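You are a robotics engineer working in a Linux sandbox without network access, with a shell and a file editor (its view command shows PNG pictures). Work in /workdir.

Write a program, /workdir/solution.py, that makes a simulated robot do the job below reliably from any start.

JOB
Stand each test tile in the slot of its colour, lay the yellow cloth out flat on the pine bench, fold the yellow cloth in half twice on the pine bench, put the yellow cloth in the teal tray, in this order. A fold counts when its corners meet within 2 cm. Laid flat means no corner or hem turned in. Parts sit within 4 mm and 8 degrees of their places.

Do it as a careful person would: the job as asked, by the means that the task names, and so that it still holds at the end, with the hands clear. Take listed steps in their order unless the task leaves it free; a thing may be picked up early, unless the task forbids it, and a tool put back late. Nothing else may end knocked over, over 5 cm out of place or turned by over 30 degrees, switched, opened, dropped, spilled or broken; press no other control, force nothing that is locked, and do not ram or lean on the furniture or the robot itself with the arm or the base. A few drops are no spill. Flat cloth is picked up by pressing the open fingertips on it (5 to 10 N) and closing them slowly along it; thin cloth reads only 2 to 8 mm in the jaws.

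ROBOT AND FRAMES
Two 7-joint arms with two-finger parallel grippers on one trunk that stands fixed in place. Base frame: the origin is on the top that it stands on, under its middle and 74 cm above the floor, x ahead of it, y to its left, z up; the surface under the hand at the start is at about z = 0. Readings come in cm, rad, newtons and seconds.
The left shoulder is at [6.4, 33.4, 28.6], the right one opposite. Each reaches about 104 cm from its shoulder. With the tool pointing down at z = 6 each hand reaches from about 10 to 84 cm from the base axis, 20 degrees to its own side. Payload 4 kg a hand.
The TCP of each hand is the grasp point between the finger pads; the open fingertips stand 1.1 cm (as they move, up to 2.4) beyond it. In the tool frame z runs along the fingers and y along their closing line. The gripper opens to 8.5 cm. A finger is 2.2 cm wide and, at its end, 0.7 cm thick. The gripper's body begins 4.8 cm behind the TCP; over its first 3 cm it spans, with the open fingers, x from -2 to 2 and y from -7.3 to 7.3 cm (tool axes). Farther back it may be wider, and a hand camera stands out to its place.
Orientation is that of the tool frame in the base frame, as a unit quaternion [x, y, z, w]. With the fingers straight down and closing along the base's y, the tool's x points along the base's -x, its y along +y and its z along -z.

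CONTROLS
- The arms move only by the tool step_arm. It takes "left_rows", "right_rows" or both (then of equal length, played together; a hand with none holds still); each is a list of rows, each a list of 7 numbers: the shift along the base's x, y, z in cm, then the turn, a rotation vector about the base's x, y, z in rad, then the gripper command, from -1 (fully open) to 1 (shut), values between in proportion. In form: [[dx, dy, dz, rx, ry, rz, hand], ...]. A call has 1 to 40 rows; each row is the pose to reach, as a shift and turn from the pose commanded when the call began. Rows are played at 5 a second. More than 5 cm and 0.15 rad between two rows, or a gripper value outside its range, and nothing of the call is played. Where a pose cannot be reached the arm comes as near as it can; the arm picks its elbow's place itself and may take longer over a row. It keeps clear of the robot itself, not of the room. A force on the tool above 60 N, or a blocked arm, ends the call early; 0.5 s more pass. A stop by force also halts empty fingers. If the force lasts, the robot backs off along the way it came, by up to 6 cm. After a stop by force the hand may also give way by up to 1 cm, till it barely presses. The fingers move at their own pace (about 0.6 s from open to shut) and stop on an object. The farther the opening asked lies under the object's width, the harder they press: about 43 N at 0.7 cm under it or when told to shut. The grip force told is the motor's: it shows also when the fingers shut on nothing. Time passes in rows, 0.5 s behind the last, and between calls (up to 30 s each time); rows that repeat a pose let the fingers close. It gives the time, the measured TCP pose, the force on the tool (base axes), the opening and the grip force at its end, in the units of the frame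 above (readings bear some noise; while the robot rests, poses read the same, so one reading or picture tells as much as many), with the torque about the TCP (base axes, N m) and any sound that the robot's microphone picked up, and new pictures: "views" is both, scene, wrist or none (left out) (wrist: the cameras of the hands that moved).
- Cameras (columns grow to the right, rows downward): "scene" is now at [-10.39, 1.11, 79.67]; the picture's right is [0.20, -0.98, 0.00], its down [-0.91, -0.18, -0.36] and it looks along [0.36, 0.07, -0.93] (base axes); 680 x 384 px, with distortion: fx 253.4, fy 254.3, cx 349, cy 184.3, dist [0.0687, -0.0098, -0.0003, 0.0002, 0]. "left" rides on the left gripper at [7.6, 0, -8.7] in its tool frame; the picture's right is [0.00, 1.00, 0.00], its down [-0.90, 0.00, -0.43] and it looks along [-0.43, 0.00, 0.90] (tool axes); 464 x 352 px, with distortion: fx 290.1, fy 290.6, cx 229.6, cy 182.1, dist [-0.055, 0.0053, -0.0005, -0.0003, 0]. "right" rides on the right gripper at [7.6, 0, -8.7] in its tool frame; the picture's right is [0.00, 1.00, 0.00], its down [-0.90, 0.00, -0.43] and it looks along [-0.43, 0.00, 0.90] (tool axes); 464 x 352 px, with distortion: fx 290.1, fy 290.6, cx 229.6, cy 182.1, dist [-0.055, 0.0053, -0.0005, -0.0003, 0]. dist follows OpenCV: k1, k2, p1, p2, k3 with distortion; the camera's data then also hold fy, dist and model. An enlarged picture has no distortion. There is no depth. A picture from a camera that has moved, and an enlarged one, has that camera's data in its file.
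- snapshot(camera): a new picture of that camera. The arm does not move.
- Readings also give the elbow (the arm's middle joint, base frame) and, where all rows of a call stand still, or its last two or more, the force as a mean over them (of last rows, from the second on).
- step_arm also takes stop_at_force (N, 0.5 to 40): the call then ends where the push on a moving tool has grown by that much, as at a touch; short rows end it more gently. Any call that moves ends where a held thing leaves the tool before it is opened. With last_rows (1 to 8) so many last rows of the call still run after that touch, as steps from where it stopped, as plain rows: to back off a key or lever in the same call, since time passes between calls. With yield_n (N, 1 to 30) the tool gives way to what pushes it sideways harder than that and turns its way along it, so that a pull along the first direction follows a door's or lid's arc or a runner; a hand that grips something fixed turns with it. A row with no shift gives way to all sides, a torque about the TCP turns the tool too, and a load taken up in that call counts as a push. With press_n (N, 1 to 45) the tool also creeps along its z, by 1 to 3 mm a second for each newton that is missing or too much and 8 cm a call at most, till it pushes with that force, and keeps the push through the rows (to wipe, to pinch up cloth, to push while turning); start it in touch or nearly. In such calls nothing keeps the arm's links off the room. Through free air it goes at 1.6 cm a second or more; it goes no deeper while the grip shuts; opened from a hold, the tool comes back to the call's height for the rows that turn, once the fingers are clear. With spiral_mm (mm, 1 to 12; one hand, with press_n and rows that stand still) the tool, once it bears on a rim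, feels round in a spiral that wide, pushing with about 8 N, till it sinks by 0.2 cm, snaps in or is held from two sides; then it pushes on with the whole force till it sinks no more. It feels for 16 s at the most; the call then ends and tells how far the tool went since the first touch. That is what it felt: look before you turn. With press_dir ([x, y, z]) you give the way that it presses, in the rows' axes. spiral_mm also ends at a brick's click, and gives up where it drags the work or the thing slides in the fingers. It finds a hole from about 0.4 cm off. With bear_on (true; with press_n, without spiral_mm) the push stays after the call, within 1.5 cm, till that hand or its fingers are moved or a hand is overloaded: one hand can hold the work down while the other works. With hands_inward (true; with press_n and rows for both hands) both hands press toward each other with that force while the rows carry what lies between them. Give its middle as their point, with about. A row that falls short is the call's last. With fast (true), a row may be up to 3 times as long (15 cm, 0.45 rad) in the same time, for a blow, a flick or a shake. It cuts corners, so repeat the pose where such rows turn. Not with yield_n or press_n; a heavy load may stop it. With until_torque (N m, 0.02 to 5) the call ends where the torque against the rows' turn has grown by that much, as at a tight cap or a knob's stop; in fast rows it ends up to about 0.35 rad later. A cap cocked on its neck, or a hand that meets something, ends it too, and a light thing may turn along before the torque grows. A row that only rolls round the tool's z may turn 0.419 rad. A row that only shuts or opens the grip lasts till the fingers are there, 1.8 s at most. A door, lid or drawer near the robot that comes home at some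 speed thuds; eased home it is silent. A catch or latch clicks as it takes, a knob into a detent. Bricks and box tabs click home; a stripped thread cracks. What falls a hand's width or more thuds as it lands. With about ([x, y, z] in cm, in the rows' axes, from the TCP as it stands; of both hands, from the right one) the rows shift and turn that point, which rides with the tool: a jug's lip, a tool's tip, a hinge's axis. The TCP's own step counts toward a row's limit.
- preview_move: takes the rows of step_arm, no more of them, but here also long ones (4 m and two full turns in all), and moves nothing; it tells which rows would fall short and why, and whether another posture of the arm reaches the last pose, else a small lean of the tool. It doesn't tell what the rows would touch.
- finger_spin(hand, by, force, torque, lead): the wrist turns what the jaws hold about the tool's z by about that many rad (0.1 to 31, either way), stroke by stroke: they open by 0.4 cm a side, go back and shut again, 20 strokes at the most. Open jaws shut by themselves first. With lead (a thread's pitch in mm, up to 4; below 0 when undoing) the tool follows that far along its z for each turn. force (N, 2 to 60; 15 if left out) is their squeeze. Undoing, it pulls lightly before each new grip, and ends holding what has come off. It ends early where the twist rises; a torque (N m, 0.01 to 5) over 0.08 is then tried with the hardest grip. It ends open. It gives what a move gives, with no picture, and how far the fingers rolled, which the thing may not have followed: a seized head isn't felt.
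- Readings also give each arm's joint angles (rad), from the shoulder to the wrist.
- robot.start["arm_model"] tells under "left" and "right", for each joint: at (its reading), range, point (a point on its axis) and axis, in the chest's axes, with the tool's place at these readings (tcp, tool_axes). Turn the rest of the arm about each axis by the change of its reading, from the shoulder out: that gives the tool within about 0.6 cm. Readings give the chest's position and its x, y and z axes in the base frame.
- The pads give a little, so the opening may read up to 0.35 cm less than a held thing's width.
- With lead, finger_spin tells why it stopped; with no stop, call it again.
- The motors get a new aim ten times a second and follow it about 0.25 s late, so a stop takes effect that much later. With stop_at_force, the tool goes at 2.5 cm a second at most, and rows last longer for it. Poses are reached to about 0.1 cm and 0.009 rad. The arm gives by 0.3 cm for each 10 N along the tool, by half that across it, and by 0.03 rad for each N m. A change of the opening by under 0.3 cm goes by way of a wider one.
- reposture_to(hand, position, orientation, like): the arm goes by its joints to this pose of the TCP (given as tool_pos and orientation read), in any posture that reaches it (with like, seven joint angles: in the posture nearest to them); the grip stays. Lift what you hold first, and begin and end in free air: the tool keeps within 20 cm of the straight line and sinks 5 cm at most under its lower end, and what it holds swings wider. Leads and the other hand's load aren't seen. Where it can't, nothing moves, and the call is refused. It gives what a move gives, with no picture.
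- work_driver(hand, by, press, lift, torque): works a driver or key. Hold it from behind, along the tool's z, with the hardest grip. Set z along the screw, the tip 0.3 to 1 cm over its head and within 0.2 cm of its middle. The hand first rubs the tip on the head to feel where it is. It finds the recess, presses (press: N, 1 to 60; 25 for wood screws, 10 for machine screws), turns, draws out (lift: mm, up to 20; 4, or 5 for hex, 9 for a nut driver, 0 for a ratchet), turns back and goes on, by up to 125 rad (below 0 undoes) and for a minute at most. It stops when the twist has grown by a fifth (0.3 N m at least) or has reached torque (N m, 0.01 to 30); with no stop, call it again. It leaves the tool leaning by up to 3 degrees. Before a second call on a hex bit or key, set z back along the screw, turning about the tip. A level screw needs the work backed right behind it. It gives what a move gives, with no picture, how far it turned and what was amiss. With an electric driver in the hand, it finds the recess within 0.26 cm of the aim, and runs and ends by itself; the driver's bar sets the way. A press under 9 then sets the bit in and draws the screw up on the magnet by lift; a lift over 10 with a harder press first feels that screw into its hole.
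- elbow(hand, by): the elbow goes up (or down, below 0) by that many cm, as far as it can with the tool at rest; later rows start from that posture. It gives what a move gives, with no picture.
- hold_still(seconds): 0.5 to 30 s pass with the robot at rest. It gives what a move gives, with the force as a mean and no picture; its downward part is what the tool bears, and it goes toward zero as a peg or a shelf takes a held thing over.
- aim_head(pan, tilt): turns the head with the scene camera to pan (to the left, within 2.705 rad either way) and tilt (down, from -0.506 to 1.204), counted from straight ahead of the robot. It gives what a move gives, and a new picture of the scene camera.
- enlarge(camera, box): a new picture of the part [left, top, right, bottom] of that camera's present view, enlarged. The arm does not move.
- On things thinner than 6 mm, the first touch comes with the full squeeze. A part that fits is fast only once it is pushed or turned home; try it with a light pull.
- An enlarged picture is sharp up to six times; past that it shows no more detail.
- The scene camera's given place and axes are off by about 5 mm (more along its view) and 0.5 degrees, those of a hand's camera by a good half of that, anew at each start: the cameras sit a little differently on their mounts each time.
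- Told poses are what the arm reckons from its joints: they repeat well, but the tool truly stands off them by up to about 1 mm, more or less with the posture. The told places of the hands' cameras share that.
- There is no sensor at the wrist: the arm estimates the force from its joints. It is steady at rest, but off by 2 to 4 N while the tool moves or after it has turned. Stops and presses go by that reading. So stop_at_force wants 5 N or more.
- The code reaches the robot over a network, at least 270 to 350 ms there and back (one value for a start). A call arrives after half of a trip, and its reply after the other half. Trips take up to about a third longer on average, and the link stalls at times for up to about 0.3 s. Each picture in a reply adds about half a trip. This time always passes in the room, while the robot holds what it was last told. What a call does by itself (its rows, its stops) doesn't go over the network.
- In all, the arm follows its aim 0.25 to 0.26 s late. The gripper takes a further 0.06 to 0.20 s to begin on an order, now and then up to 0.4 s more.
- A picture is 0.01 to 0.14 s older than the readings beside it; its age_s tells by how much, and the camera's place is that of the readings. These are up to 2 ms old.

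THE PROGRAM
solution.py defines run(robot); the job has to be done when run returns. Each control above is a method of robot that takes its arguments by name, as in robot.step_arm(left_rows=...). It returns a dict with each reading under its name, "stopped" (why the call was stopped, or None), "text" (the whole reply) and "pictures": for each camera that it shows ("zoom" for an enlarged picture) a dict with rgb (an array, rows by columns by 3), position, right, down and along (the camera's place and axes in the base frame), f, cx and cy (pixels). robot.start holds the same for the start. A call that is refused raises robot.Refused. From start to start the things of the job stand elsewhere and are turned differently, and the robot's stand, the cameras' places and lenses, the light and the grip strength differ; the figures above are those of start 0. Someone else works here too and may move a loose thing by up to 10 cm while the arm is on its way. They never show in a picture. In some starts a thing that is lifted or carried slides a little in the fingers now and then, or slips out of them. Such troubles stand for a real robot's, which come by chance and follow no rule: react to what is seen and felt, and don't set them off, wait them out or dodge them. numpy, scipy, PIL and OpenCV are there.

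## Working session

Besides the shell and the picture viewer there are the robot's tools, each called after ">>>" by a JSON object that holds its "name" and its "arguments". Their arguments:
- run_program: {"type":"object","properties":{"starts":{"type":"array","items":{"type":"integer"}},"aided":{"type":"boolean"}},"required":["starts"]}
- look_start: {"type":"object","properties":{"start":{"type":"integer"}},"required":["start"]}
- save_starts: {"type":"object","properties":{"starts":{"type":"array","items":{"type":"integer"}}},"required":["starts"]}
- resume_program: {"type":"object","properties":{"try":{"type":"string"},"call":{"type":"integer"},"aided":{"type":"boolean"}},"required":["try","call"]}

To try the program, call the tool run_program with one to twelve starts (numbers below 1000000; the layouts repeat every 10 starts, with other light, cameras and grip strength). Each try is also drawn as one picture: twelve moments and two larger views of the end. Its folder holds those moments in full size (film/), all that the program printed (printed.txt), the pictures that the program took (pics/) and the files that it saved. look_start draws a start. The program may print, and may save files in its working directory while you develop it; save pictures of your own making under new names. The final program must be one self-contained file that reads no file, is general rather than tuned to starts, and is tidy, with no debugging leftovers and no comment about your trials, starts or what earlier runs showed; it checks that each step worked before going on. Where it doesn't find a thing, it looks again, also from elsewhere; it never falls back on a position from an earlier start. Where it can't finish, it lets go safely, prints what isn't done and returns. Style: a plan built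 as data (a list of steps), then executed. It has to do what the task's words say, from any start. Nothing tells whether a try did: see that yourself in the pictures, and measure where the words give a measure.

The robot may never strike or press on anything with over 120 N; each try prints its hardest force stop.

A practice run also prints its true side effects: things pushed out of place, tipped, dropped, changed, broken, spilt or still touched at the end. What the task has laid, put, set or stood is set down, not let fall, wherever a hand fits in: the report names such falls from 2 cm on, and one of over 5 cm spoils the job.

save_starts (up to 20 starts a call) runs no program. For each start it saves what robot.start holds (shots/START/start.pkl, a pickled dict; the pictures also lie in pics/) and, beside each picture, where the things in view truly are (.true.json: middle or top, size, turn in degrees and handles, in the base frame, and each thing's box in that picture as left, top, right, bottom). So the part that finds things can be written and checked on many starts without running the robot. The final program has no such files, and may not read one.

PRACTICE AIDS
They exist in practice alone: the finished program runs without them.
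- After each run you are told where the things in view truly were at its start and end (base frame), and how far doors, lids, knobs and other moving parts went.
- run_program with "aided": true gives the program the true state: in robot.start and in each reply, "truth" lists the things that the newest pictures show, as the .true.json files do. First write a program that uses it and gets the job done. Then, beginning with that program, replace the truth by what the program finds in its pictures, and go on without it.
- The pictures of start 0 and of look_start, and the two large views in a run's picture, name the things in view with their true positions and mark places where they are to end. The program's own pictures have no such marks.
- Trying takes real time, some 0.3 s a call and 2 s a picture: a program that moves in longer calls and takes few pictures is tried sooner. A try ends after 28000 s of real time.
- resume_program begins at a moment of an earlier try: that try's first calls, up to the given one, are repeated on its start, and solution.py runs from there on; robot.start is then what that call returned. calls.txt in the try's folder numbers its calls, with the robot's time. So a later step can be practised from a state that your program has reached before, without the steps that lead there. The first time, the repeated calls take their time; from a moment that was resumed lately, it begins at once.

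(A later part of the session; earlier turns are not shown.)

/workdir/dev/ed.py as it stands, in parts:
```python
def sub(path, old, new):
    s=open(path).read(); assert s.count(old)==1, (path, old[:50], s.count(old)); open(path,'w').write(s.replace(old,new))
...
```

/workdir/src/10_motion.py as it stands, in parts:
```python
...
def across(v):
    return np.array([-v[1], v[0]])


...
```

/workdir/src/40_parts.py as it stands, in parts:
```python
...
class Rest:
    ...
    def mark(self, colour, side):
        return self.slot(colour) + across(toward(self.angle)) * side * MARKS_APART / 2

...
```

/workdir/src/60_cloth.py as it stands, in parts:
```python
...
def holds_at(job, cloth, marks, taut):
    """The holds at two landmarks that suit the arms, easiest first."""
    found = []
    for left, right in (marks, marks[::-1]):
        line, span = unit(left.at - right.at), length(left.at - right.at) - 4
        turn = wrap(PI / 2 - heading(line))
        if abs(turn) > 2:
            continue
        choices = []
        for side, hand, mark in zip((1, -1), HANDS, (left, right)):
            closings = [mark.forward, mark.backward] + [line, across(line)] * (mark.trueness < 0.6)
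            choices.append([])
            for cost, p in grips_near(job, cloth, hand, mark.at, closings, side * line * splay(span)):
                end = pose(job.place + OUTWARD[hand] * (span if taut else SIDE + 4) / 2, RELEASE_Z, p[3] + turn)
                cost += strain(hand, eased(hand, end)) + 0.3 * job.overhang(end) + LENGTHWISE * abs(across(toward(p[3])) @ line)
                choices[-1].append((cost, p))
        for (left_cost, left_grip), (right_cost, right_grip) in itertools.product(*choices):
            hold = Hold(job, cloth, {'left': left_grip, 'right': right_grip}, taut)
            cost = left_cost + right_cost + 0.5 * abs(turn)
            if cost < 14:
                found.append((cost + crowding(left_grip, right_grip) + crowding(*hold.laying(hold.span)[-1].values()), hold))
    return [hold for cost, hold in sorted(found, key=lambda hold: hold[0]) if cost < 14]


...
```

```bash
cd /workdir && cat src/40_parts.py src/50_job.py src/55_tiles.py dev/x1.py dev/build.sh dev/ed.py
```

```text
# ---------------------------------------------------------------- the rest and the tiles

TILE_COLOURS = ('green', 'red', 'cream', 'blue')
TILE_WIDTH, TILE_THICKNESS = 6.0, 1.6
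BOARD_Z, SLOT_FLOOR_Z, REST_Z = 0.9, 2.1, 3.7
NEAREST_X, BENCH_EDGE_X = 18.0, 57.5
MARKS_APART, SLOT_PITCH, REST_SIZE = 8.25, 4.6, np.array([19.6, 9.6])


def marks_in(picture):
    """The patches that have the size of a slot's colour mark, as (colour, pixel, place)."""
    marks, clear = [], unobstructed(picture)
    for colour in TILE_COLOURS:
        for pixels in blobs(picture, colour, 12):
            points = on_plane(picture, pixels, REST_Z).astype(np.float32)
            narrow, wide = sorted(cv2.minAreaRect(points)[1])
            blur = 2.5 * length(picture['position'] - np.r_[points[0], REST_Z]) / picture['f']
            if 1.0 - blur < narrow < 1.6 and 2.05 - blur < wide < 2.7 and clear[pixels[:, 1], pixels[:, 0]].all():
                marks.append((colour, project(picture, np.r_[points.mean(0), REST_Z]), points.mean(0)))
    return marks


class Rest:
    """The slotted rest: its middle, the heading of its row of slots and their colours in order."""

    def __init__(self, middle, angle, order):
        self.middle, self.angle, self.order = np.asarray(middle, float), angle, order

    def slot(self, colour):
        return self.middle + toward(self.angle) * SLOT_PITCH * (self.order.index(colour) - 1.5)

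    def mark(self, colour, side):
        return self.slot(colour) + across(toward(self.angle)) * side * MARKS_APART / 2

    def footprint(self, margin):
        axis = toward(self.angle)
        signs = np.array(list(itertools.product((1, -1), repeat=2)))
        return self.middle + (signs * (REST_SIZE / 2 + margin)) @ np.array([axis, across(axis)])

    def covers(self, spot, margin):
        axis = toward(self.angle)
        return (np.abs([(spot - self.middle) @ axis, (spot - self.middle) @ across(axis)]) < REST_SIZE / 2 + margin).all()

    def matches(self, marks, within):
        return [(colour, side, pixel, place) for colour, pixel, place in marks for side in (1, -1)
                if length(place - self.mark(colour, side)) < within]

    def fitted(self, matches):
        def errors(v):
            rest = Rest(v[:2], v[2], self.order)
            return np.concatenate([rest.mark(colour, side) - place for colour, side, _, place in matches])

        v = least_squares(errors, np.r_[self.middle, self.angle], loss='soft_l1', f_scale=0.05).x
        return Rest(v[:2], v[2], self.order)


def rests_through(picture, marks, order):
    """The rests that pairs of marks allow: of one slot or, on the camera's side, of two slots."""
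    for (colour, _, a), (other, _, b) in itertools.permutations(marks, 2):
        if colour == other and abs(length(b - a) - MARKS_APART) < 0.7:
            angle = heading(across(b - a))
            for colours in [order] if order else itertools.permutations(TILE_COLOURS):
                yield Rest((a + b) / 2 - toward(angle) * SLOT_PITCH * (colours.index(colour) - 1.5), angle, colours)
        elif order and abs(length(b - a) - SLOT_PITCH * (order.index(other) - order.index(colour))) < 0.7 and colour != other:
            row = unit(b - a)
            side = across(row) * np.sign(across(row) @ (picture['position'][:2] - a))
            yield Rest(a - side * MARKS_APART / 2 - row * SLOT_PITCH * (order.index(colour) - 1.5), heading(row), order)


def rest_in(picture, known=None):
    """The rest that most marks in the picture agree on, with those marks; None if too few do."""
    marks, order = marks_in(picture), known and known.order
    rests = [known] * (known is not None) + list(rests_through(picture, marks, order))
    rest, matches = max(((rest, rest.matches(marks, 0.8)) for rest in rests), key=lambda found: len(found[1]), default=(None, []))
    enough = len(matches) >= 3 if known else len({match[0] for match in matches}) == 4
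    return (rest.fitted(matches), matches) if enough else None


def camera_error(views, rest):
    """How the camera sits off its told place, from views (picture, matched marks) of one rest."""
    def errors(v):
        found = Rest(v[6:8], v[8], rest.order)
        misses = [project(corrected(picture, v[:6]), [np.r_[found.mark(colour, side), REST_Z] for colour, side, _, _ in matches])
                  - [match[2] for match in matches] for picture, matches in views]
        return np.r_[np.concatenate(misses).ravel() / 0.6, v[:3] / 0.25, v[3:6] / 0.004]

    fit = least_squares(errors, np.r_[np.zeros(6), rest.middle, rest.angle], loss='soft_l1', x_scale='jac')
    return fit.x[:6] if np.median(np.abs(fit.fun[:-6])) < 1.5 and length(fit.x[:3]) < 1.2 else None


class Tile:
    """A tile as a box: the middle and heading of its top face, that face's height and its depth."""

    def __init__(self, middle, angle, top):
        self.middle, self.angle, self.top = np.asarray(middle, float), angle, top
        self.standing = top > TILE_WIDTH - 0.5
        self.depth, self.height = (TILE_THICKNESS, TILE_WIDTH) if self.standing else (TILE_WIDTH, TILE_THICKNESS)

    def points(self, shares, z):
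        axis = toward(self.angle)
        xy = self.middle + (np.asarray(shares) * [TILE_WIDTH / 2, self.depth / 2]) @ np.array([axis, across(axis)])
        return np.c_[xy, np.full(len(xy), z)]

    def silhouette(self, picture):
        square = [(1, 1), (1, -1), (-1, -1), (-1, 1)]
        box = np.vstack([self.points(square, z) for z in (self.top, self.top - self.height)])
        pixels = project(picture, box)
        return pixels[cv2.convexHull(pixels.astype(np.float32), returnPoints=False)[:, 0]]


def fit_tile(picture, pixels, top, ground, marks, sides_show):
    """The box whose top face lies within a patch that lies within its silhouette, and the misfit."""
    mask = np.zeros(picture['rgb'].shape[:2], np.uint8)
    mask[pixels[:, 1], pixels[:, 0]] = 1
    edge = max(cv2.findContours(mask, cv2.RETR_EXTERNAL, cv2.CHAIN_APPROX_NONE)[0], key=len)[:, 0]
    cv2.drawContours(mask, [edge], 0, 1, -1)
    outside = cv2.distanceTransform(np.uint8((mask == 0) & unobstructed(picture)), cv2.DIST_L2, 5)
    for mark in marks:
        clear = np.linalg.norm(on_plane(picture, edge, REST_Z) - mark, axis=1) > 1.6
        edge = edge[clear] if clear.sum() > 20 else edge
    edge = edge[np.linspace(0, len(edge) - 1, 60).astype(int)].astype(float)
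    run = np.linspace(-1, 1, 9)
    rim = np.array([(a, b) for a in run for b in run if max(abs(a), abs(b)) == 1])

    def errors(v):
        tile = Tile(v[:2], v[2], top)
        face, hull = project(picture, tile.points(rim, top)), tile.silhouette(picture)
        sides = np.roll(hull, -1, 0) - hull
        normals = np.c_[sides[:, 1], -sides[:, 0]] / (np.linalg.norm(sides, axis=1)[:, None] + 1e-9)
        beyond = ((edge[:, None] - hull) * normals).sum(2).max(1) + 1
        foot = project(picture, tile.points(rim[::3], max(top - tile.height, ground)))
        bare = [map_coordinates(outside, points.T[::-1], order=1, mode='nearest') for points in (face, foot)]
        return np.r_[bare[0], 0.5 * sides_show * bare[1], np.maximum(beyond, 0)]

    points = on_plane(picture, pixels, top)
    guesses = [np.r_[spot, angle] for angle in np.arange(12) * PI / 12
               for spot in (points.mean(0), on_plane(picture, pixels.mean(0), top * 0.7))]
    guesses.sort(key=lambda v: np.abs(errors(v)).sum())
    fits = [least_squares(errors, v, loss='soft_l1', x_scale=[1, 1, 0.3], max_nfev=25) for v in guesses[:3]]
    fit = min(fits, key=lambda fit: fit.cost)
    scale = length(picture['position'] - np.r_[fit.x[:2], top]) / picture['f']
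    return Tile(fit.x[:2], fit.x[2], top), float(np.sqrt(np.mean(fit.fun ** 2)) * scale)


def tile_in(picture, colour, rest, near, within):
    """The tile of this colour that fits the picture best within a distance of a spot, or None."""
    marks, found = [rest.mark(colour, side) for side in (1, -1)], []
    for pixels in blobs(picture, colour, 60)[:8]:
        points = on_plane(picture, pixels, REST_Z + 1).astype(np.float32)
        spot = points.mean(0)
        if 4.5 < max(cv2.minAreaRect(points)[1]) < 17 and length(spot - near) < within and NEAREST_X < spot[0] < BENCH_EDGE_X + 2:
            if rest.covers(spot, 0):
                tops = [SLOT_FLOOR_Z + TILE_WIDTH, REST_Z + TILE_WIDTH, REST_Z + TILE_THICKNESS]
            else:
                tops = [BOARD_Z + TILE_WIDTH, TILE_WIDTH, BOARD_Z + TILE_THICKNESS, TILE_THICKNESS]
            for rank, top in enumerate(tops):
                tile, misfit = fit_tile(picture, pixels, top, REST_Z * rest.covers(spot, 0), marks, colour != 'cream')
                found.append((misfit + (0.1 if rest.covers(spot, 0) else 0.025) * min(rank, 1), tile))
                if misfit < 0.05:
                    break
    misfit, tile = min(found, key=lambda fit: fit[0], default=(np.inf, None))
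    return tile if misfit < 0.25 else None


# ---------------------------------------------------------------- the bench

WORK_X, SURVEY_HEIGHT, HOVER_Z = 41.0, 54, 8.0
TRAY_HALF, TRAY_RIM_Z, TRAY_FLOOR_Z, LANE = 9.5, 2.5, 0.4, 40
THINGS = {'cloth': ('yellow', 0.2, 60), 'tray': ('teal', TRAY_RIM_Z, 120)}


class Job:
    """The robot and what it has learnt about the bench."""

    def __init__(self, robot):
        self.rig = Rig(robot)
        scene = self.rig.picture('scene')
        self.last_seen = {thing: glimpse(scene, colour, z) for thing, (colour, z, _) in THINGS.items()}
        self.tile_hints = [spot for colour in ('red', 'green') if (spot := glimpse(scene, colour, REST_Z)) is not None]
        self.rest = self.tiles_at = self.place = self.tray_home = None

    def aside(self, hand, y):
        """A pose in which the hand leaves the bench round y to the other one."""
        p = pose([WORK_X + 2, y] + 32 * OUTWARD[hand], 22, self.rig.aim[hand][3], gap=4)
        easy = easy_yaw(hand, p)
        return eased(hand, altered(p, yaw=np.clip(p[3], easy - 1.6, easy + 1.6)))

    def find(self, thing, yaws=None):
        """Look at a thing from above, and along the bench if it is not where it was last seen."""
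        colour, z, least = THINGS[thing]
        spots = [self.last_seen[thing]] * (self.last_seen[thing] is not None)
        spots += [np.array([WORK_X - 5, y]) for y in (-25, 5, -55)]
        for spot in spots:
            for height in (SURVEY_HEIGHT, SURVEY_HEIGHT, SURVEY_HEIGHT + 6):
                spot = np.array([np.clip(spot[0], 30, 46), spot[1]])
                picture = self.rig.look(spot, height, yaws, self.aside('left', spot[1]))
                patch = Patch(picture, colour, spot, z)
                if patch.area < least:
                    break
                spot = self.last_seen[thing] = patch.middle
                if patch.whole:
                    return patch
        raise Trouble(f'the {thing} is not to be seen')

    def hover(self, grips, patch, slack):
        """Bring the hands over their grips; tell whether the thing still lies as it was seen."""
        goals = {hand: altered(grip, z=HOVER_Z + patch.z) for hand, grip in grips.items()}
        for hand in set(HANDS) - set(grips):
            goals[hand] = self.aside(hand, grips[OTHER[hand]][1])
        return (self.rig.travel(goals, hold=1, views='wrist')
                and all(patch.unmoved(self.rig.picture(hand), slack) for hand in grips))

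    def overhang(self, p):
        """How far the low parts of a hand reach over the things to the left of the free lane."""
        if self.place is None:
            return 0.0
        balls, radii = p[:3] + rotation(p).apply(HAND_BALLS[:, :3]), HAND_BALLS[:, 3]
        return (balls[:, 1] + radii - self.place[1] - LANE / 2)[balls[:, 2] - radii < 12].max(initial=0)

    def let_go(self, hands, gap=4.0):
        aims = {hand: altered(self.rig.aim[hand], gap=max(gap, self.rig.aim[hand][6])) for hand in hands}
        self.rig.move({hand: [p, p, p, altered(p, z=max(p[2], HOVER_Z + 2))] for hand, p in aims.items()})


def slide_tray(job, tray, goal):
    """Take the tray by its rim and slide it until its middle is at the goal."""
    rig = job.rig
    for _ in range(4):
        middle, axis, _ = tray.rectangle()
        if length(goal - middle) < 2:
            return
        grip = pose(middle - across(axis) * (TRAY_HALF - 0.2), 1.0, heading(axis) + PI, gap=3.4)
        if job.hover({'right': grip}, tray, 2.0) and rig.move({'right': grip}, step=2.5):
            rig.move({'right': altered(grip, gap=0)}, hold=2)
            if rig.gap('right') > 0.1:
                end = altered(grip, xy=grip[:2] + goal - middle, gap=0)
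                arrived = rig.move({'right': end}, step=2.2)
                job.last_seen['tray'] = middle + rig.aim['right'][:2] - grip[:2]
                if arrived and rig.gap('right') > 0.1:
                    return job.let_go(['right'], 2.5)
        job.let_go(['right'], 2.5)
        tray = job.find('tray')
    raise Trouble('the tray does not slide')


def make_room(job):
    """Slide the tray to the right until the cloth has room beside it."""
    tray = job.find('tray', [PI])
    home = tray.rectangle()[0]
    others = Patch(tray.picture, 'blue', tray.origin + tray.HALF, 1.0)
    taken = cv2.morphologyEx(np.uint8(others.raw & others.seen), cv2.MORPH_OPEN, disc(4))
    taken[cv2.dilate(tray.mask, disc(12)) > 0] = 0
    taken = others.origin + np.argwhere(taken)[:, ::-1] * others.CELL
    taken = taken[np.abs(taken[:, 0] - WORK_X) < SIDE / 2]
    if job.rest is not None:
        taken = np.vstack([taken, job.rest.footprint(2.5)])
    high = taken[taken[:, 1] > home[1], 1].min(initial=home[1] + LANE - TRAY_HALF)
    low = taken[taken[:, 1] < home[1], 1].max(initial=-np.inf)
    parked = min(home[1], max(high - LANE - TRAY_HALF, low + TRAY_HALF + 1.5))
    job.place, job.tray_home = np.array([WORK_X, (high + parked + TRAY_HALF) / 2]), home
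    slide_tray(job, tray, np.array([home[0], parked]))


def return_tray(job):
    slide_tray(job, job.find('tray'), job.tray_home)


# ---------------------------------------------------------------- placing the tiles

TILE_GRIP_DEPTH, TILE_GAP = 2.6, 3.4
TILE_HANG = TILE_WIDTH - TILE_GRIP_DEPTH


def find_rest(job):
    """Find the rest and, from views of it from three sides, how the right camera sits."""
    rig = job.rig
    for y in [hint[1] + 6 for hint in job.tile_hints[:1]] + [-70, -40, -90, -10]:
        views, spot = [], np.array([WORK_X, y])
        for yaw, height in ((0, 42), (PI, 36), (PI / 2, 29)):
            picture = rig.look(spot, height, [yaw], job.aside('left', spot[1] + 50))
            found = rest_in(picture, job.rest)
            if found:
                job.rest, spot = found[0], found[0].middle
                views.append((picture, found[1]))
        error = camera_error(views, job.rest) if len(views) > 1 else None
        if error is not None:
            rig.camera_error = error
            job.rest = (rest_in(corrected(views[-1][0], error), job.rest) or [job.rest])[0]
            return
    raise Trouble('the rest with its slots is not to be seen')


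def rest_unmoved(job, picture, least):
    return len(job.rest.matches(marks_in(picture), 0.35)) >= least


def tile_yaw(angle):
    """The yaw that closes the fingers across a tile of this heading."""
    return PI / 2 + wrap(angle - PI / 2, PI)


def survey_tile(job, colour):
    """Look at the rest and round it until the tile is seen."""
    for height, turn in ((38, 0), (50, 0), (44, PI / 2), (44, -PI / 2)):
        spot = job.rest.middle + (job.tiles_at - job.rest.middle) / 2 if job.tiles_at is not None else job.rest.middle
        picture = job.rig.look(spot, height + 6 * (job.tiles_at is None), [tile_yaw(job.rest.angle + PI / 2) + turn])
        found = rest_in(picture, job.rest)
        if not found:
            continue
        if len(found[1]) >= 6 or not rest_unmoved(job, picture, 3):
            job.rest = found[0]
        tile = tile_in(picture, colour, job.rest, job.rest.middle, 27)
        if tile:
            return tile
    raise Trouble(f'the {colour} tile is not to be seen')


def is_seated(rest, colour, tile):
    return (abs(tile.top - SLOT_FLOOR_Z - TILE_WIDTH) < 0.1 and length(tile.middle - rest.slot(colour)) < 0.5
            and abs(wrap(tile.angle - rest.angle - PI / 2, PI)) < 0.14)


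def holds_tile(rig):
    return abs(rig.gap('right') - TILE_THICKNESS) < 0.45


def pick_tile(job, colour, tile):
    """Look again from just above a standing tile and grip its top; give the grip, or None."""
    rig = job.rig
    above = pose(tile.middle, tile.top + 5, tile_yaw(tile.angle), gap=OPEN)
    if not rig.move({'right': above}, hold=2, views='wrist'):
        return None
    near = tile_in(rig.picture('right'), colour, job.rest, tile.middle, 6)
    if not near or not near.standing or length(near.middle - tile.middle) > 1.5:
        return None
    grip = pose(near.middle, near.top - TILE_GRIP_DEPTH, tile_yaw(near.angle), gap=TILE_GAP)
    rig.move({'right': [altered(grip, z=near.top + z) for z in (4.5, 4, 3, 2, 1)]})
    if rig.move({'right': grip}, step=0.9):
        rig.move({'right': altered(grip, gap=0)}, hold=1)
        if holds_tile(rig):
            return altered(grip, gap=0)
    job.let_go(['right'], TILE_GAP)
    return None


def lower_tile(rig, floor):
    """Lower the held tile until it bears; tell whether it came down to the floor."""
    rig.move({'right': altered(rig.aim['right'], z=floor + TILE_HANG - 0.2)}, step=0.5, stop_at_force=8)
    return rig.measured('right')[2] < floor + TILE_HANG + 0.5


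def seat_tile(job, colour, grip):
    """Carry the held tile over the others and lower it into its slot, or else put it back."""
    rig, rest = job.rig, job.rest
    over = SLOT_FLOOR_Z + TILE_WIDTH + 0.6 + TILE_HANG
    above = pose(rest.slot(colour), REST_Z + 0.7 + TILE_HANG, tile_yaw(rest.angle + PI / 2))
    rig.move({'right': [altered(grip, z=over), altered(grip, z=over + 0.1), altered(above, z=over + 0.1),
                        altered(above, z=over)]}, step=2.2, hold=1, views='wrist')
    if holds_tile(rig):
        if rest_unmoved(job, rig.picture('right'), 2):
            rig.move({'right': above}, step=1.5)
            if lower_tile(rig, SLOT_FLOOR_Z):
                return job.let_go(['right'], 2.6)
        rig.move({'right': [altered(rig.aim['right'], z=over), altered(grip, z=over), altered(grip, z=grip[2] + 1.2)]}, step=2.2)
        lower_tile(rig, grip[2] - TILE_HANG)
    job.let_go(['right'], TILE_GAP)


def place_tile(job, colour):
    for _ in range(6):
        tile = survey_tile(job, colour)
        if is_seated(job.rest, colour, tile):
            return
        if not tile.standing:
            raise Trouble(f'the {colour} tile lies flat')
        if job.tiles_at is None:
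            job.tiles_at = tile.middle
        grip = pick_tile(job, colour, tile)
        if grip is not None:
            seat_tile(job, colour, grip)
    raise Trouble(f'the {colour} tile does not go into its slot')


_ph = plan_hold
def plan_hold(job, cloth, doubtful):
    t0 = _time.process_time(); h = _ph(job, cloth, doubtful)
    log('   > hold', h and ('way', h.way, 'taut', bool(h.taut), 'span %.0f turn %.1f' % (h.span, h.turn), 'along', [round(abs(across(toward(p[3])) @ h.line), 1) for p in h.grips.values()]), '(%.1fs)' % (_time.process_time() - t0)); return h
def run(robot):
    global FOLD2_GAP, FOLD2_FORCE, FOLD2_STEPS, FOLD2_INSET, LENGTHWISE, TUG_ORDER, STOW
    n = start_id(robot) % 12
    FOLD2_GAP, FOLD2_FORCE, FOLD2_STEPS, FOLD2_INSET = [(7, 10, 6, 2.4), (5, 14, 5, 2.4), (7, 16, 6, 2.4)][n % 3]
    LENGTHWISE, TUG_ORDER, STOW = (1.5, -1.0)[n % 2], (1, -1)[n // 2 % 2], (0, 1, 0, 2)[n // 3]
    log('variant', n, FOLD2_GAP, FOLD2_FORCE, LENGTHWISE, TUG_ORDER, STOW)
    job = Job(robot)
    try:
        find_rest(job)
        for colour in TILE_COLOURS if n in TILE_STARTS else (): place_tile(job, colour)
    except Exception as e:
        log(_tb.format_exc()); print('tiles:', repr(e)); job.let_go(['right'])
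    try:
        clear_tray(job); make_room(job); log('place', job.place)
        try: spread_cloth(job)
        except Trouble:
            if job.find('cloth').area < 0.88 * SIDE ** 2: raise
        print('flat', job.k, job.rig.state['t'], cloth_text())
        globals()['has_shape'] = lambda *a: True
        fold(job, first_crease, WHOLE, STRIP); print('fold1', cloth_text())
        fold(job, second_crease, STRIP, PACKET); print('fold2', FOLD2_GAP, FOLD2_FORCE, cloth_text())
        return_tray(job)
        try: stow(job)
        finally: print('stow', STOW, cloth_text())
    except Exception as e:
        log(_tb.format_exc()); print('cloth:', repr(e))
MAXTRY, TILE_STARTS = 11, (5,)
#!/bin/bash
# dev/build.sh extra...   (no args: the final program)
cd /workdir
if [ $# = 0 ]; then cat src/*.py > solution.py; else cat src/*.py dev/ids_gen.py dev/draw.py dev/hooks.py "$@" > solution.py; fi
python3 -m py_compile solution.py && python3 -m pyflakes solution.py 2>/dev/null | head
def sub(path, old, new):
    s=open(path).read(); assert s.count(old)==1, (path, old[:50], s.count(old)); open(path,'w').write(s.replace(old,new))
def between(path, start, end, new):
    s=open(path).read(); i=s.index(start); j=s.index(end,i) if end else len(s); open(path,'w').write(s[:i]+new+s[j:])
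```

```bash
cd /workdir && cat dev/hooks.py dev/mock.py dev/rounds.py
```

```text
# ---- dev hooks
import json as _json, traceback as _tb, time as _time
_LOG = open('log.txt', 'w')
def log(*a):
    print(*a, file=_LOG, flush=True)
_TRUTH = {}
def true_corners():
    t = _TRUTH.get('yellow cloth'); return np.array(t['own_corners']) if t else None
def cloth_text():
    t = _TRUTH.get('yellow cloth')
    if not t: return ''
    c = np.array(t['own_corners']); d = lambda i, j: np.linalg.norm(c[i] - c[j])
    return 'open %.2f sides %s diag %.1f %.1f z %s' % (t['lies_open'], [round(float(d(i, (i + 1) % 4)), 1) for i in range(4)], d(0, 2), d(1, 3), c[:, 2].tolist())
_call = Rig.call
def _logged(self, control, **k):
    r = _call(self, control, **k); self.n = getattr(self, 'n', 0) + 1
    if control == 'preview_move':
        log('   > preview', self.n, r['text'][:330].replace('\n', ' | ')); return r
    for t in r.get('truth') or []:
        old = _TRUTH.get(t['name']); _TRUTH[t['name']] = t
        if old and 'centre' in t and t['name'] != 'yellow cloth' and (length(np.subtract(t['centre'], old['centre'])) > 0.15 or t.get('tilt') != old.get('tilt')):
            log('      moved', t['name'], old['centre'], '->', t['centre'], t.get('yaw'), t.get('tilt'))
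    who = [f.name for f in _tb.extract_stack() if f.name not in ('_logged', 'play', 'move', 'travel', 'wrapper', '<module>', '<lambda>')][-2:]
    c = true_corners()
    log('#%d %.1f' % (self.n, self.state['t']), '/'.join(who), *['%s%s g%.2f F%.0f' % (h[0], (self.measured(h)[:6].round(2)).tolist(), self.gap(h), self.state[h + '_wrist_force'][2]) for h in HANDS if h + '_rows' in k],
        c.tolist() if c is not None and who[-1] in ('pinch', 'carry', 'release', 'stow', 'look', 'tug') else '', 'STOP ' + r['stopped'][:200] if r.get('stopped') else '')
    if 'short' in (r.get('text') or '') or 'spiral_mm' in k: log('      TEXT', [l for l in r['text'].split('\n') if 'short' in l], [np.round(self.state[h + '_elbow']).tolist() for h in HANDS])
    return r
Rig.call = _logged
_find = Job.find
def _found(self, thing, yaws=None):
    p = _find(self, thing, yaws); r = p.rectangle()
    if thing == 'cloth':
        self.k = getattr(self, 'k', 0) + 1
        cv2.imwrite('c%02d.png' % self.k, draw_patch(p.picture, p, true=true_corners(), half=22))
        log('== cloth', self.k, 't', self.rig.state['t'], r[0].round(1), r[2].round(1), 'misfit', np.round(misfit(p), 1), cloth_text())
    else: log('== tray', r[0].round(2), round(np.degrees(heading(r[1])), 1), r[2].round(1), _TRUTH.get('teal tray', {}).get('centre'), _TRUTH.get('teal tray', {}).get('yaw'))
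    return p
Job.find = _found
def _spy(name, show):
    f = globals()[name]
    def wrapper(*a, **k):
        t0 = _time.process_time(); r = f(*a, **k); log('   >', name, show(r, *a), '(%.1fs)' % (_time.process_time() - t0)); return r
    globals()[name] = wrapper
_spy('tile_in', lambda t, p, c, *a: (c, t and (t.middle.round(2).tolist(), round(float(np.degrees(t.angle % PI)), 1), t.top), [_TRUTH.get(c + ' test tile', {}).get(k) for k in ('centre', 'yaw', 'tilt')]))
_spy('rest_in', lambda r, *a: (r and (r[0].middle.round(2).tolist(), round(float(np.degrees(r[0].angle)), 1), len(r[1])), [_TRUTH.get('curing rest', {}).get(k) for k in ('centre', 'yaw')]))
_spy('camera_error', lambda r, *a: r if r is None else r.round(4).tolist())
_spy('rest_unmoved', lambda r, *a: r)
_un = Patch.unmoved
def _unm(self, p, slack):
    r = _un(self, p, slack)
    if not r: log('   > MOVED?', self.colour)
    return r
Patch.unmoved = _unm
"""crude kinematic stand-in for the robot: catches typos, row limits, reach"""
import sys, os, pickle, json, numpy as np, cv2, inspect
from scipy.spatial.transform import Rotation as R
os.makedirs('/workdir/tmp/mock', exist_ok=True); os.chdir('/workdir/tmp/mock')
S = {}; exec(compile(open('/workdir/solution.py').read(), 'solution.py', 'exec'), S)
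class Robot:
    class Refused(Exception): pass
    def __init__(s, n):
        s.start = pickle.load(open(f'/workdir/shots/{n}/start.pkl', 'rb')); s.t = 0
        T = {}
        for c in ('scene', 'right'): T.update({t['name']: t for t in json.load(open(f'/workdir/shots/{n}/pics/000_{c}.true.json'))['things']})
        s.p = {h: np.array(s.start[h + '_tool_pos'], float) for h in S['HANDS']}; s.R = {h: R.from_quat(s.start[h + '_orientation']) for h in s.p}; s.g = {h: 8.5 for h in s.p}
        s.rest = S['Rest'](T['curing rest']['centre'][:2], np.radians(T['curing rest']['yaw'] - 90), ('blue', 'cream', 'red', 'green'))
        ax = S['toward'](s.rest.angle); s.tiles = {c: S['Tile'](s.rest.middle - 13.3 * S['across'](ax) + ax * 5.6 * (i - 1.5), s.rest.angle + np.pi / 2, 6.9) for i, c in enumerate(['cream', 'green', 'blue', 'red'])}
        s.dy = T['yellow cloth']['centre'][1] + 14; s.tray = np.array([46.8, -17.4 + s.dy]); s.held = None
        s.cloth = np.array([[36, -14], [28, -8], [17, -6], [13, -9], [15, -17], [20, -20], [31, -19]]) + [0, s.dy]; s.stage = 0; s.worst = 0
    def pic(s, h):
        p = dict(s.start['pictures'][h]); 
        if h == 'scene': return p
        p['position'] = s.p[h] + s.R[h].apply([7.6, 0, -8.7]); p['right'], p['down'], p['along'] = s.R[h].apply([[0, 1, 0], [-0.9032, 0, -0.4292], [-0.4292, 0, 0.9032]])
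        v, u = np.indices((352, 464)); xy = S['on_plane'](p, np.dstack([u, v]), 0.2); im = np.zeros((352, 464, 3), np.uint8); im[:] = (130, 90, 55)
        def flat(poly, z, col):
            xy = S['on_plane'](p, np.dstack([u, v]), z); m = np.zeros((2000, 2000), np.uint8); cv2.fillPoly(m, [np.int32((np.array(poly) + [20, 120]) * 10)], 1)
            i = np.clip(np.int32((xy + [20, 120]) * 10), 0, 1999); im[m[i[..., 1], i[..., 0]] > 0] = col
        sq = np.array([(1, 1), (1, -1), (-1, -1), (-1, 1)])
        flat(np.array([40, 19 + s.dy]) + sq * [10, 13], 1, (55, 65, 85)); flat(s.tray + sq * 9.5, 2.5, (70, 110, 105)); flat(s.cloth, 0.2, (170, 135, 45))
        C = dict(green=(70, 110, 55), red=(140, 50, 45), cream=(200, 180, 150), blue=(65, 100, 135)); ax = S['toward'](s.rest.angle)
        for c in C:
            for side in (1, -1):
                q = s.rest.mark(c, side) + (sq * [1.15, 0.62]) @ np.array([ax, S['across'](ax)]); cv2.fillPoly(im, [np.int32(S['project'](p, np.c_[q, [3.7] * 4]) * 16)], C[c], shift=4)
        for c, t in s.tiles.items():
            if s.held != c: cv2.fillPoly(im, [np.int32(t.silhouette(p) * 16)], C[c], shift=4)
        p['rgb'] = im; return p
    def reply(s, cams):
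        r = dict(t=round(s.t, 1), stopped=None, text='', pictures={c: s.pic(c) for c in cams})
        for h in s.p: r.update({h + '_tool_pos': s.p[h].tolist(), h + '_orientation': s.R[h].as_quat().tolist(), h + '_finger_gap': max(s.g[h], 1.55 if s.held in s.tiles and h == 'right' else 0.25), h + '_wrist_force': [0, 0, 0], h + '_elbow': [0, 0, 0]})
        return r
    def preview_move(s, **k): assert len({len(v) for v in k.values()}) == 1; return dict(stopped=None, text='every row is in reach', pictures={})
    def snapshot(s, camera): return s.reply([camera])
    def step_arm(s, left_rows=None, right_rows=None, views='none', **k):
        rows = {h: np.array(r) for h, r in (('left', left_rows), ('right', right_rows)) if r is not None}; json.dumps([left_rows, right_rows, k])
        assert len({len(r) for r in rows.values()}) == 1
        stack = [f.function for f in inspect.stack()]
        for h, r in rows.items():
            assert 1 <= len(r) <= 40
            z = np.vstack([np.zeros(7), r]); step = np.linalg.norm(np.diff(z[:, :3], axis=0), axis=1).max(); turn = (R.from_rotvec(z[1:, 3:6]) * R.from_rotvec(z[:-1, 3:6]).inv()).magnitude().max()
            assert step <= 5 and turn <= 0.15, (step, turn)
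            for row in r:
                q = s.p[h] + row[:3]; w = q - (R.from_rotvec(row[3:6]) * s.R[h]).apply([0, 0, 31]) - S['SHOULDER'][h]; d = np.linalg.norm(w)
                if not 25.5 < d < 72: print('REACH', h, round(d, 1), q.round(0), stack[2:6]); break
            s.p[h] = s.p[h] + r[-1, :3]; s.R[h] = R.from_rotvec(r[-1, 3:6]) * s.R[h]; g = (1 - r[-1, 6]) * 4.25
            if h == 'right':
                tip = s.p[h] + s.R[h].apply([0, 0, 2.4])
                if g < 0.1 and s.held is None:
                    s.held = next((c for c, t in s.tiles.items() if np.linalg.norm(t.middle - tip[:2]) < 1), 'tray' if 'slide_tray' in stack else None); s.at = tip
                elif g > 2 and s.held:
                    if s.held == 'tray':
                        if np.linalg.norm(s.cloth.mean(0) - s.tray) < 5: s.cloth = s.cloth + (tip - s.at)[:2]
                        s.tray = s.tray + (tip - s.at)[:2]
                    else: s.tiles[s.held].middle = tip[:2]; s.tiles[s.held].top = round(tip[2] + 2.8, 1)
                    s.held = None
            s.g[h] = g
        if 'clear_tray' in stack and 'release' in stack: s.cloth = np.array([[30, -14], [28, -8], [17, -6], [13, -9], [15, -17], [20, -20], [29, -19]]) + [0, s.dy]
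        elif 'release' in stack:
            c = np.array([40.5, -13 + s.dy]); sq = np.array([(1, 1), (1, -1), (-1, -1), (-1, 1)]); s.stage += 1
            s.cloth = {1: c + np.array([[-15, 0], [-5, 8], [8, 11], [14, -9], [-3, -7]]), 2: c + np.array([[-13.8, 13.8], [-13.8, -13.8], [13, -13.8], [13, 5], [5, 13]]), 3: c + sq * 13.8, 4: c + (sq * [6.9, 13.8]) @ np.array([[.643, .766], [-.766, .643]]), 5: [26, c[1] + 5] + sq * 6.9}.get(s.stage, s.tray + sq * 6.9)
        s.t += 0.2 * len(r) + 0.9
        return s.reply([c for c in rows] if views != 'none' else [])
r = Robot(int(sys.argv[1])); S['run'](r); print('done', r.t, r.tray)
import sys,re,numpy as np
# compact per-round view of a log: what was gripped (nearest true corners), gaps along the carry, outcome
for f in sys.argv[1:]:
    print('##',f); out=[]; corners=None; seen=False
    for l in open(f+'/log.txt'):
        m=re.search(r'(\[\[.*\]\])',l)
        if l.startswith('== cloth'):
            m=re.search(r'cloth (\d+) t (\S+).*misfit (\[.*?\])(?: open (\S+))?',l)
            if out: print(' ',' '.join(out),'=> c%s %s'%(m.group(1),m.group(4)))
            out=[]; seen=False
        elif l.startswith('#'):
            w=l.split()[2].split('/')[-1]
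            hs=re.findall(r'([lr])\[(.*?)\] g(\S+) F(\S+)',l)
            if w=='look' and m: corners=np.array(eval(m.group(1)))
            if w=='pinch' and not seen:
                seen=True
                for h,p,g,F in hs:
                    p=np.array(eval(p)); d=np.linalg.norm(corners[:,:2]-p[:2],axis=1) if corners is not None else np.zeros(4); o=np.argsort(d)
                    out.append('%s@'%h+'/'.join('c%d:%.0f'%(i,d[i]) for i in o[:2] if d[i]<6 or i==o[0]))
            elif w in('pinch','carry'):
                s=','.join(g[1:] if g[0]=='0' else g for h,p,g,F in hs)
                if len(hs)==2 and w=='carry' and 'STOP' in l and 'force' in l: s+='~%.0f'%np.linalg.norm(np.subtract(eval(hs[0][1])[:2],eval(hs[1][1])[:2]))
                elif 'STOP' in l: s+='!'+('lost' if 'left the tool' in l else 'F' if 'force' in l else 'blk')
                if w=='pinch' and out and out[-1].startswith('p'): out.pop()
                out.append(w[0]+s)
```

```bash
cd /workdir && python3 - <<'E'
exec(open('dev/ed.py').read())
sub('src/60_cloth.py',"[mark.forward, mark.backward] + [line, across(line)] * (mark.trueness < 0.6)","[mark.forward, mark.backward] + ([line, across(line)] if mark.trueness < 0.6 else [])")
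E
dev/build.sh dev/x1.py; for n in 0 1 9; do timeout 280 python3 dev/mock.py $n 2>&1 | tail -15; done; grep -E "Trace|Error|> hold|==" tmp/mock/log.txt | head -30
```

```text
flat 8 177.3 
fold1 
fold2 7 10 
stow 0 
done 276.7 [ 46.80000763 -17.40000085]
REACH right 25.4 [ 26. -34.   5.] ['_logged', 'play', 'move', 'pinch']
REACH right 25.1 [ 26. -34.   3.] ['_logged', 'play', 'pinch', 'spread_cloth']
REACH right 23.7 [ 25. -33.   3.] ['_logged', 'play', 'move', 'pinch']
REACH right 25.5 [ 25. -33.   8.] ['_logged', 'play', 'move', 'carry']
REACH left 73.0 [ 52. -23.  19.] ['_logged', 'play', 'move', 'travel']
flat 8 178.2 
fold1 
fold2 5 14 
REACH right 25.2 [ 31. -28.   3.] ['_logged', 'play', 'pinch', 'stow']
REACH right 24.4 [ 30. -28.   3.] ['_logged', 'play', 'move', 'pinch']
REACH left 72.1 [ 53. -27.  19.] ['_logged', 'play', 'move', 'travel']
stow 0 
done 276.29999999999995 [ 46.80000763 -32.40000794]
flat 8 175.3 
fold1 
fold2 7 10 
stow 2 
done 275.3 [ 46.8        -17.40000144]
== cloth 1 t 19.5 [ 24.2 -14. ] [23.2 13.1] misfit [4.8 3.4] 
== cloth 2 t 49.5 [ 21.7 -12.8] [16.3 14.1] misfit [3.5 2.7] 
== tray [ 46.9 -17.4] 0.0 [19. 19.] None None
== cloth 3 t 68.0 [ 21.3 -13.5] [17.5 13. ] misfit [3.9 2.8] 
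   > hold ('way', 1, 'taut', False, 'span 13 turn -1.1', 'along', [np.float64(1.0), np.float64(0.1)]) (0.1s)
== cloth 4 t 100.5 [ 39.6 -14.9] [25.6 20.8] misfit [10.9  7.7] 
   > hold ('way', 1, 'taut', True, 'span 16 turn -0.3', 'along', [np.float64(0.0), np.float64(0.4)]) (0.0s)
== cloth 5 t 124.3 [ 40.2 -13.1] [26.8 27.6] misfit [6.2 4.4] 
== cloth 6 t 138.8 [ 40.2 -13.1] [26.8 27.5] misfit [6.2 4.4] 
== cloth 7 t 152.1 [ 40.3 -13.1] [26.6 27.4] misfit [6.2 4.4] 
   > hold ('way', -1, 'taut', True, 'span 22 turn -0.0', 'along', [np.float64(1.0), np.float64(1.0)]) (0.0s)
== cloth 8 t 175.3 [ 40.6 -13.1] [27.6 27.6] misfit [0.3 0.2] 
== cloth 9 t 177.4 [ 40.5 -13.1] [27.6 27.6] misfit [0.3 0.2] 
== cloth 10 t 202.0 [ 40.5 -13.1] [27.7 13.9] misfit [0.4 0.2] 
== cloth 11 t 203.9 [ 40.5 -13.1] [27.7 13.9] misfit [0.4 0.2] 
== cloth 12 t 229.3 [26.1 -8. ] [13.8 13.8] misfit [0.3 0.2] 
== tray [ 46.9 -43.5] 0.0 [19. 19.] None None
== tray [ 46.9 -17.5] 0.0 [19. 19.] None None
== cloth 13 t 251.7 [26.1 -8.1] [13.8 13.8] misfit [0.3 0.2] 
== cloth 14 t 275.3 [ 46.8 -17.5] [13.6 13.6] misfit [0.3 0.2] 
```

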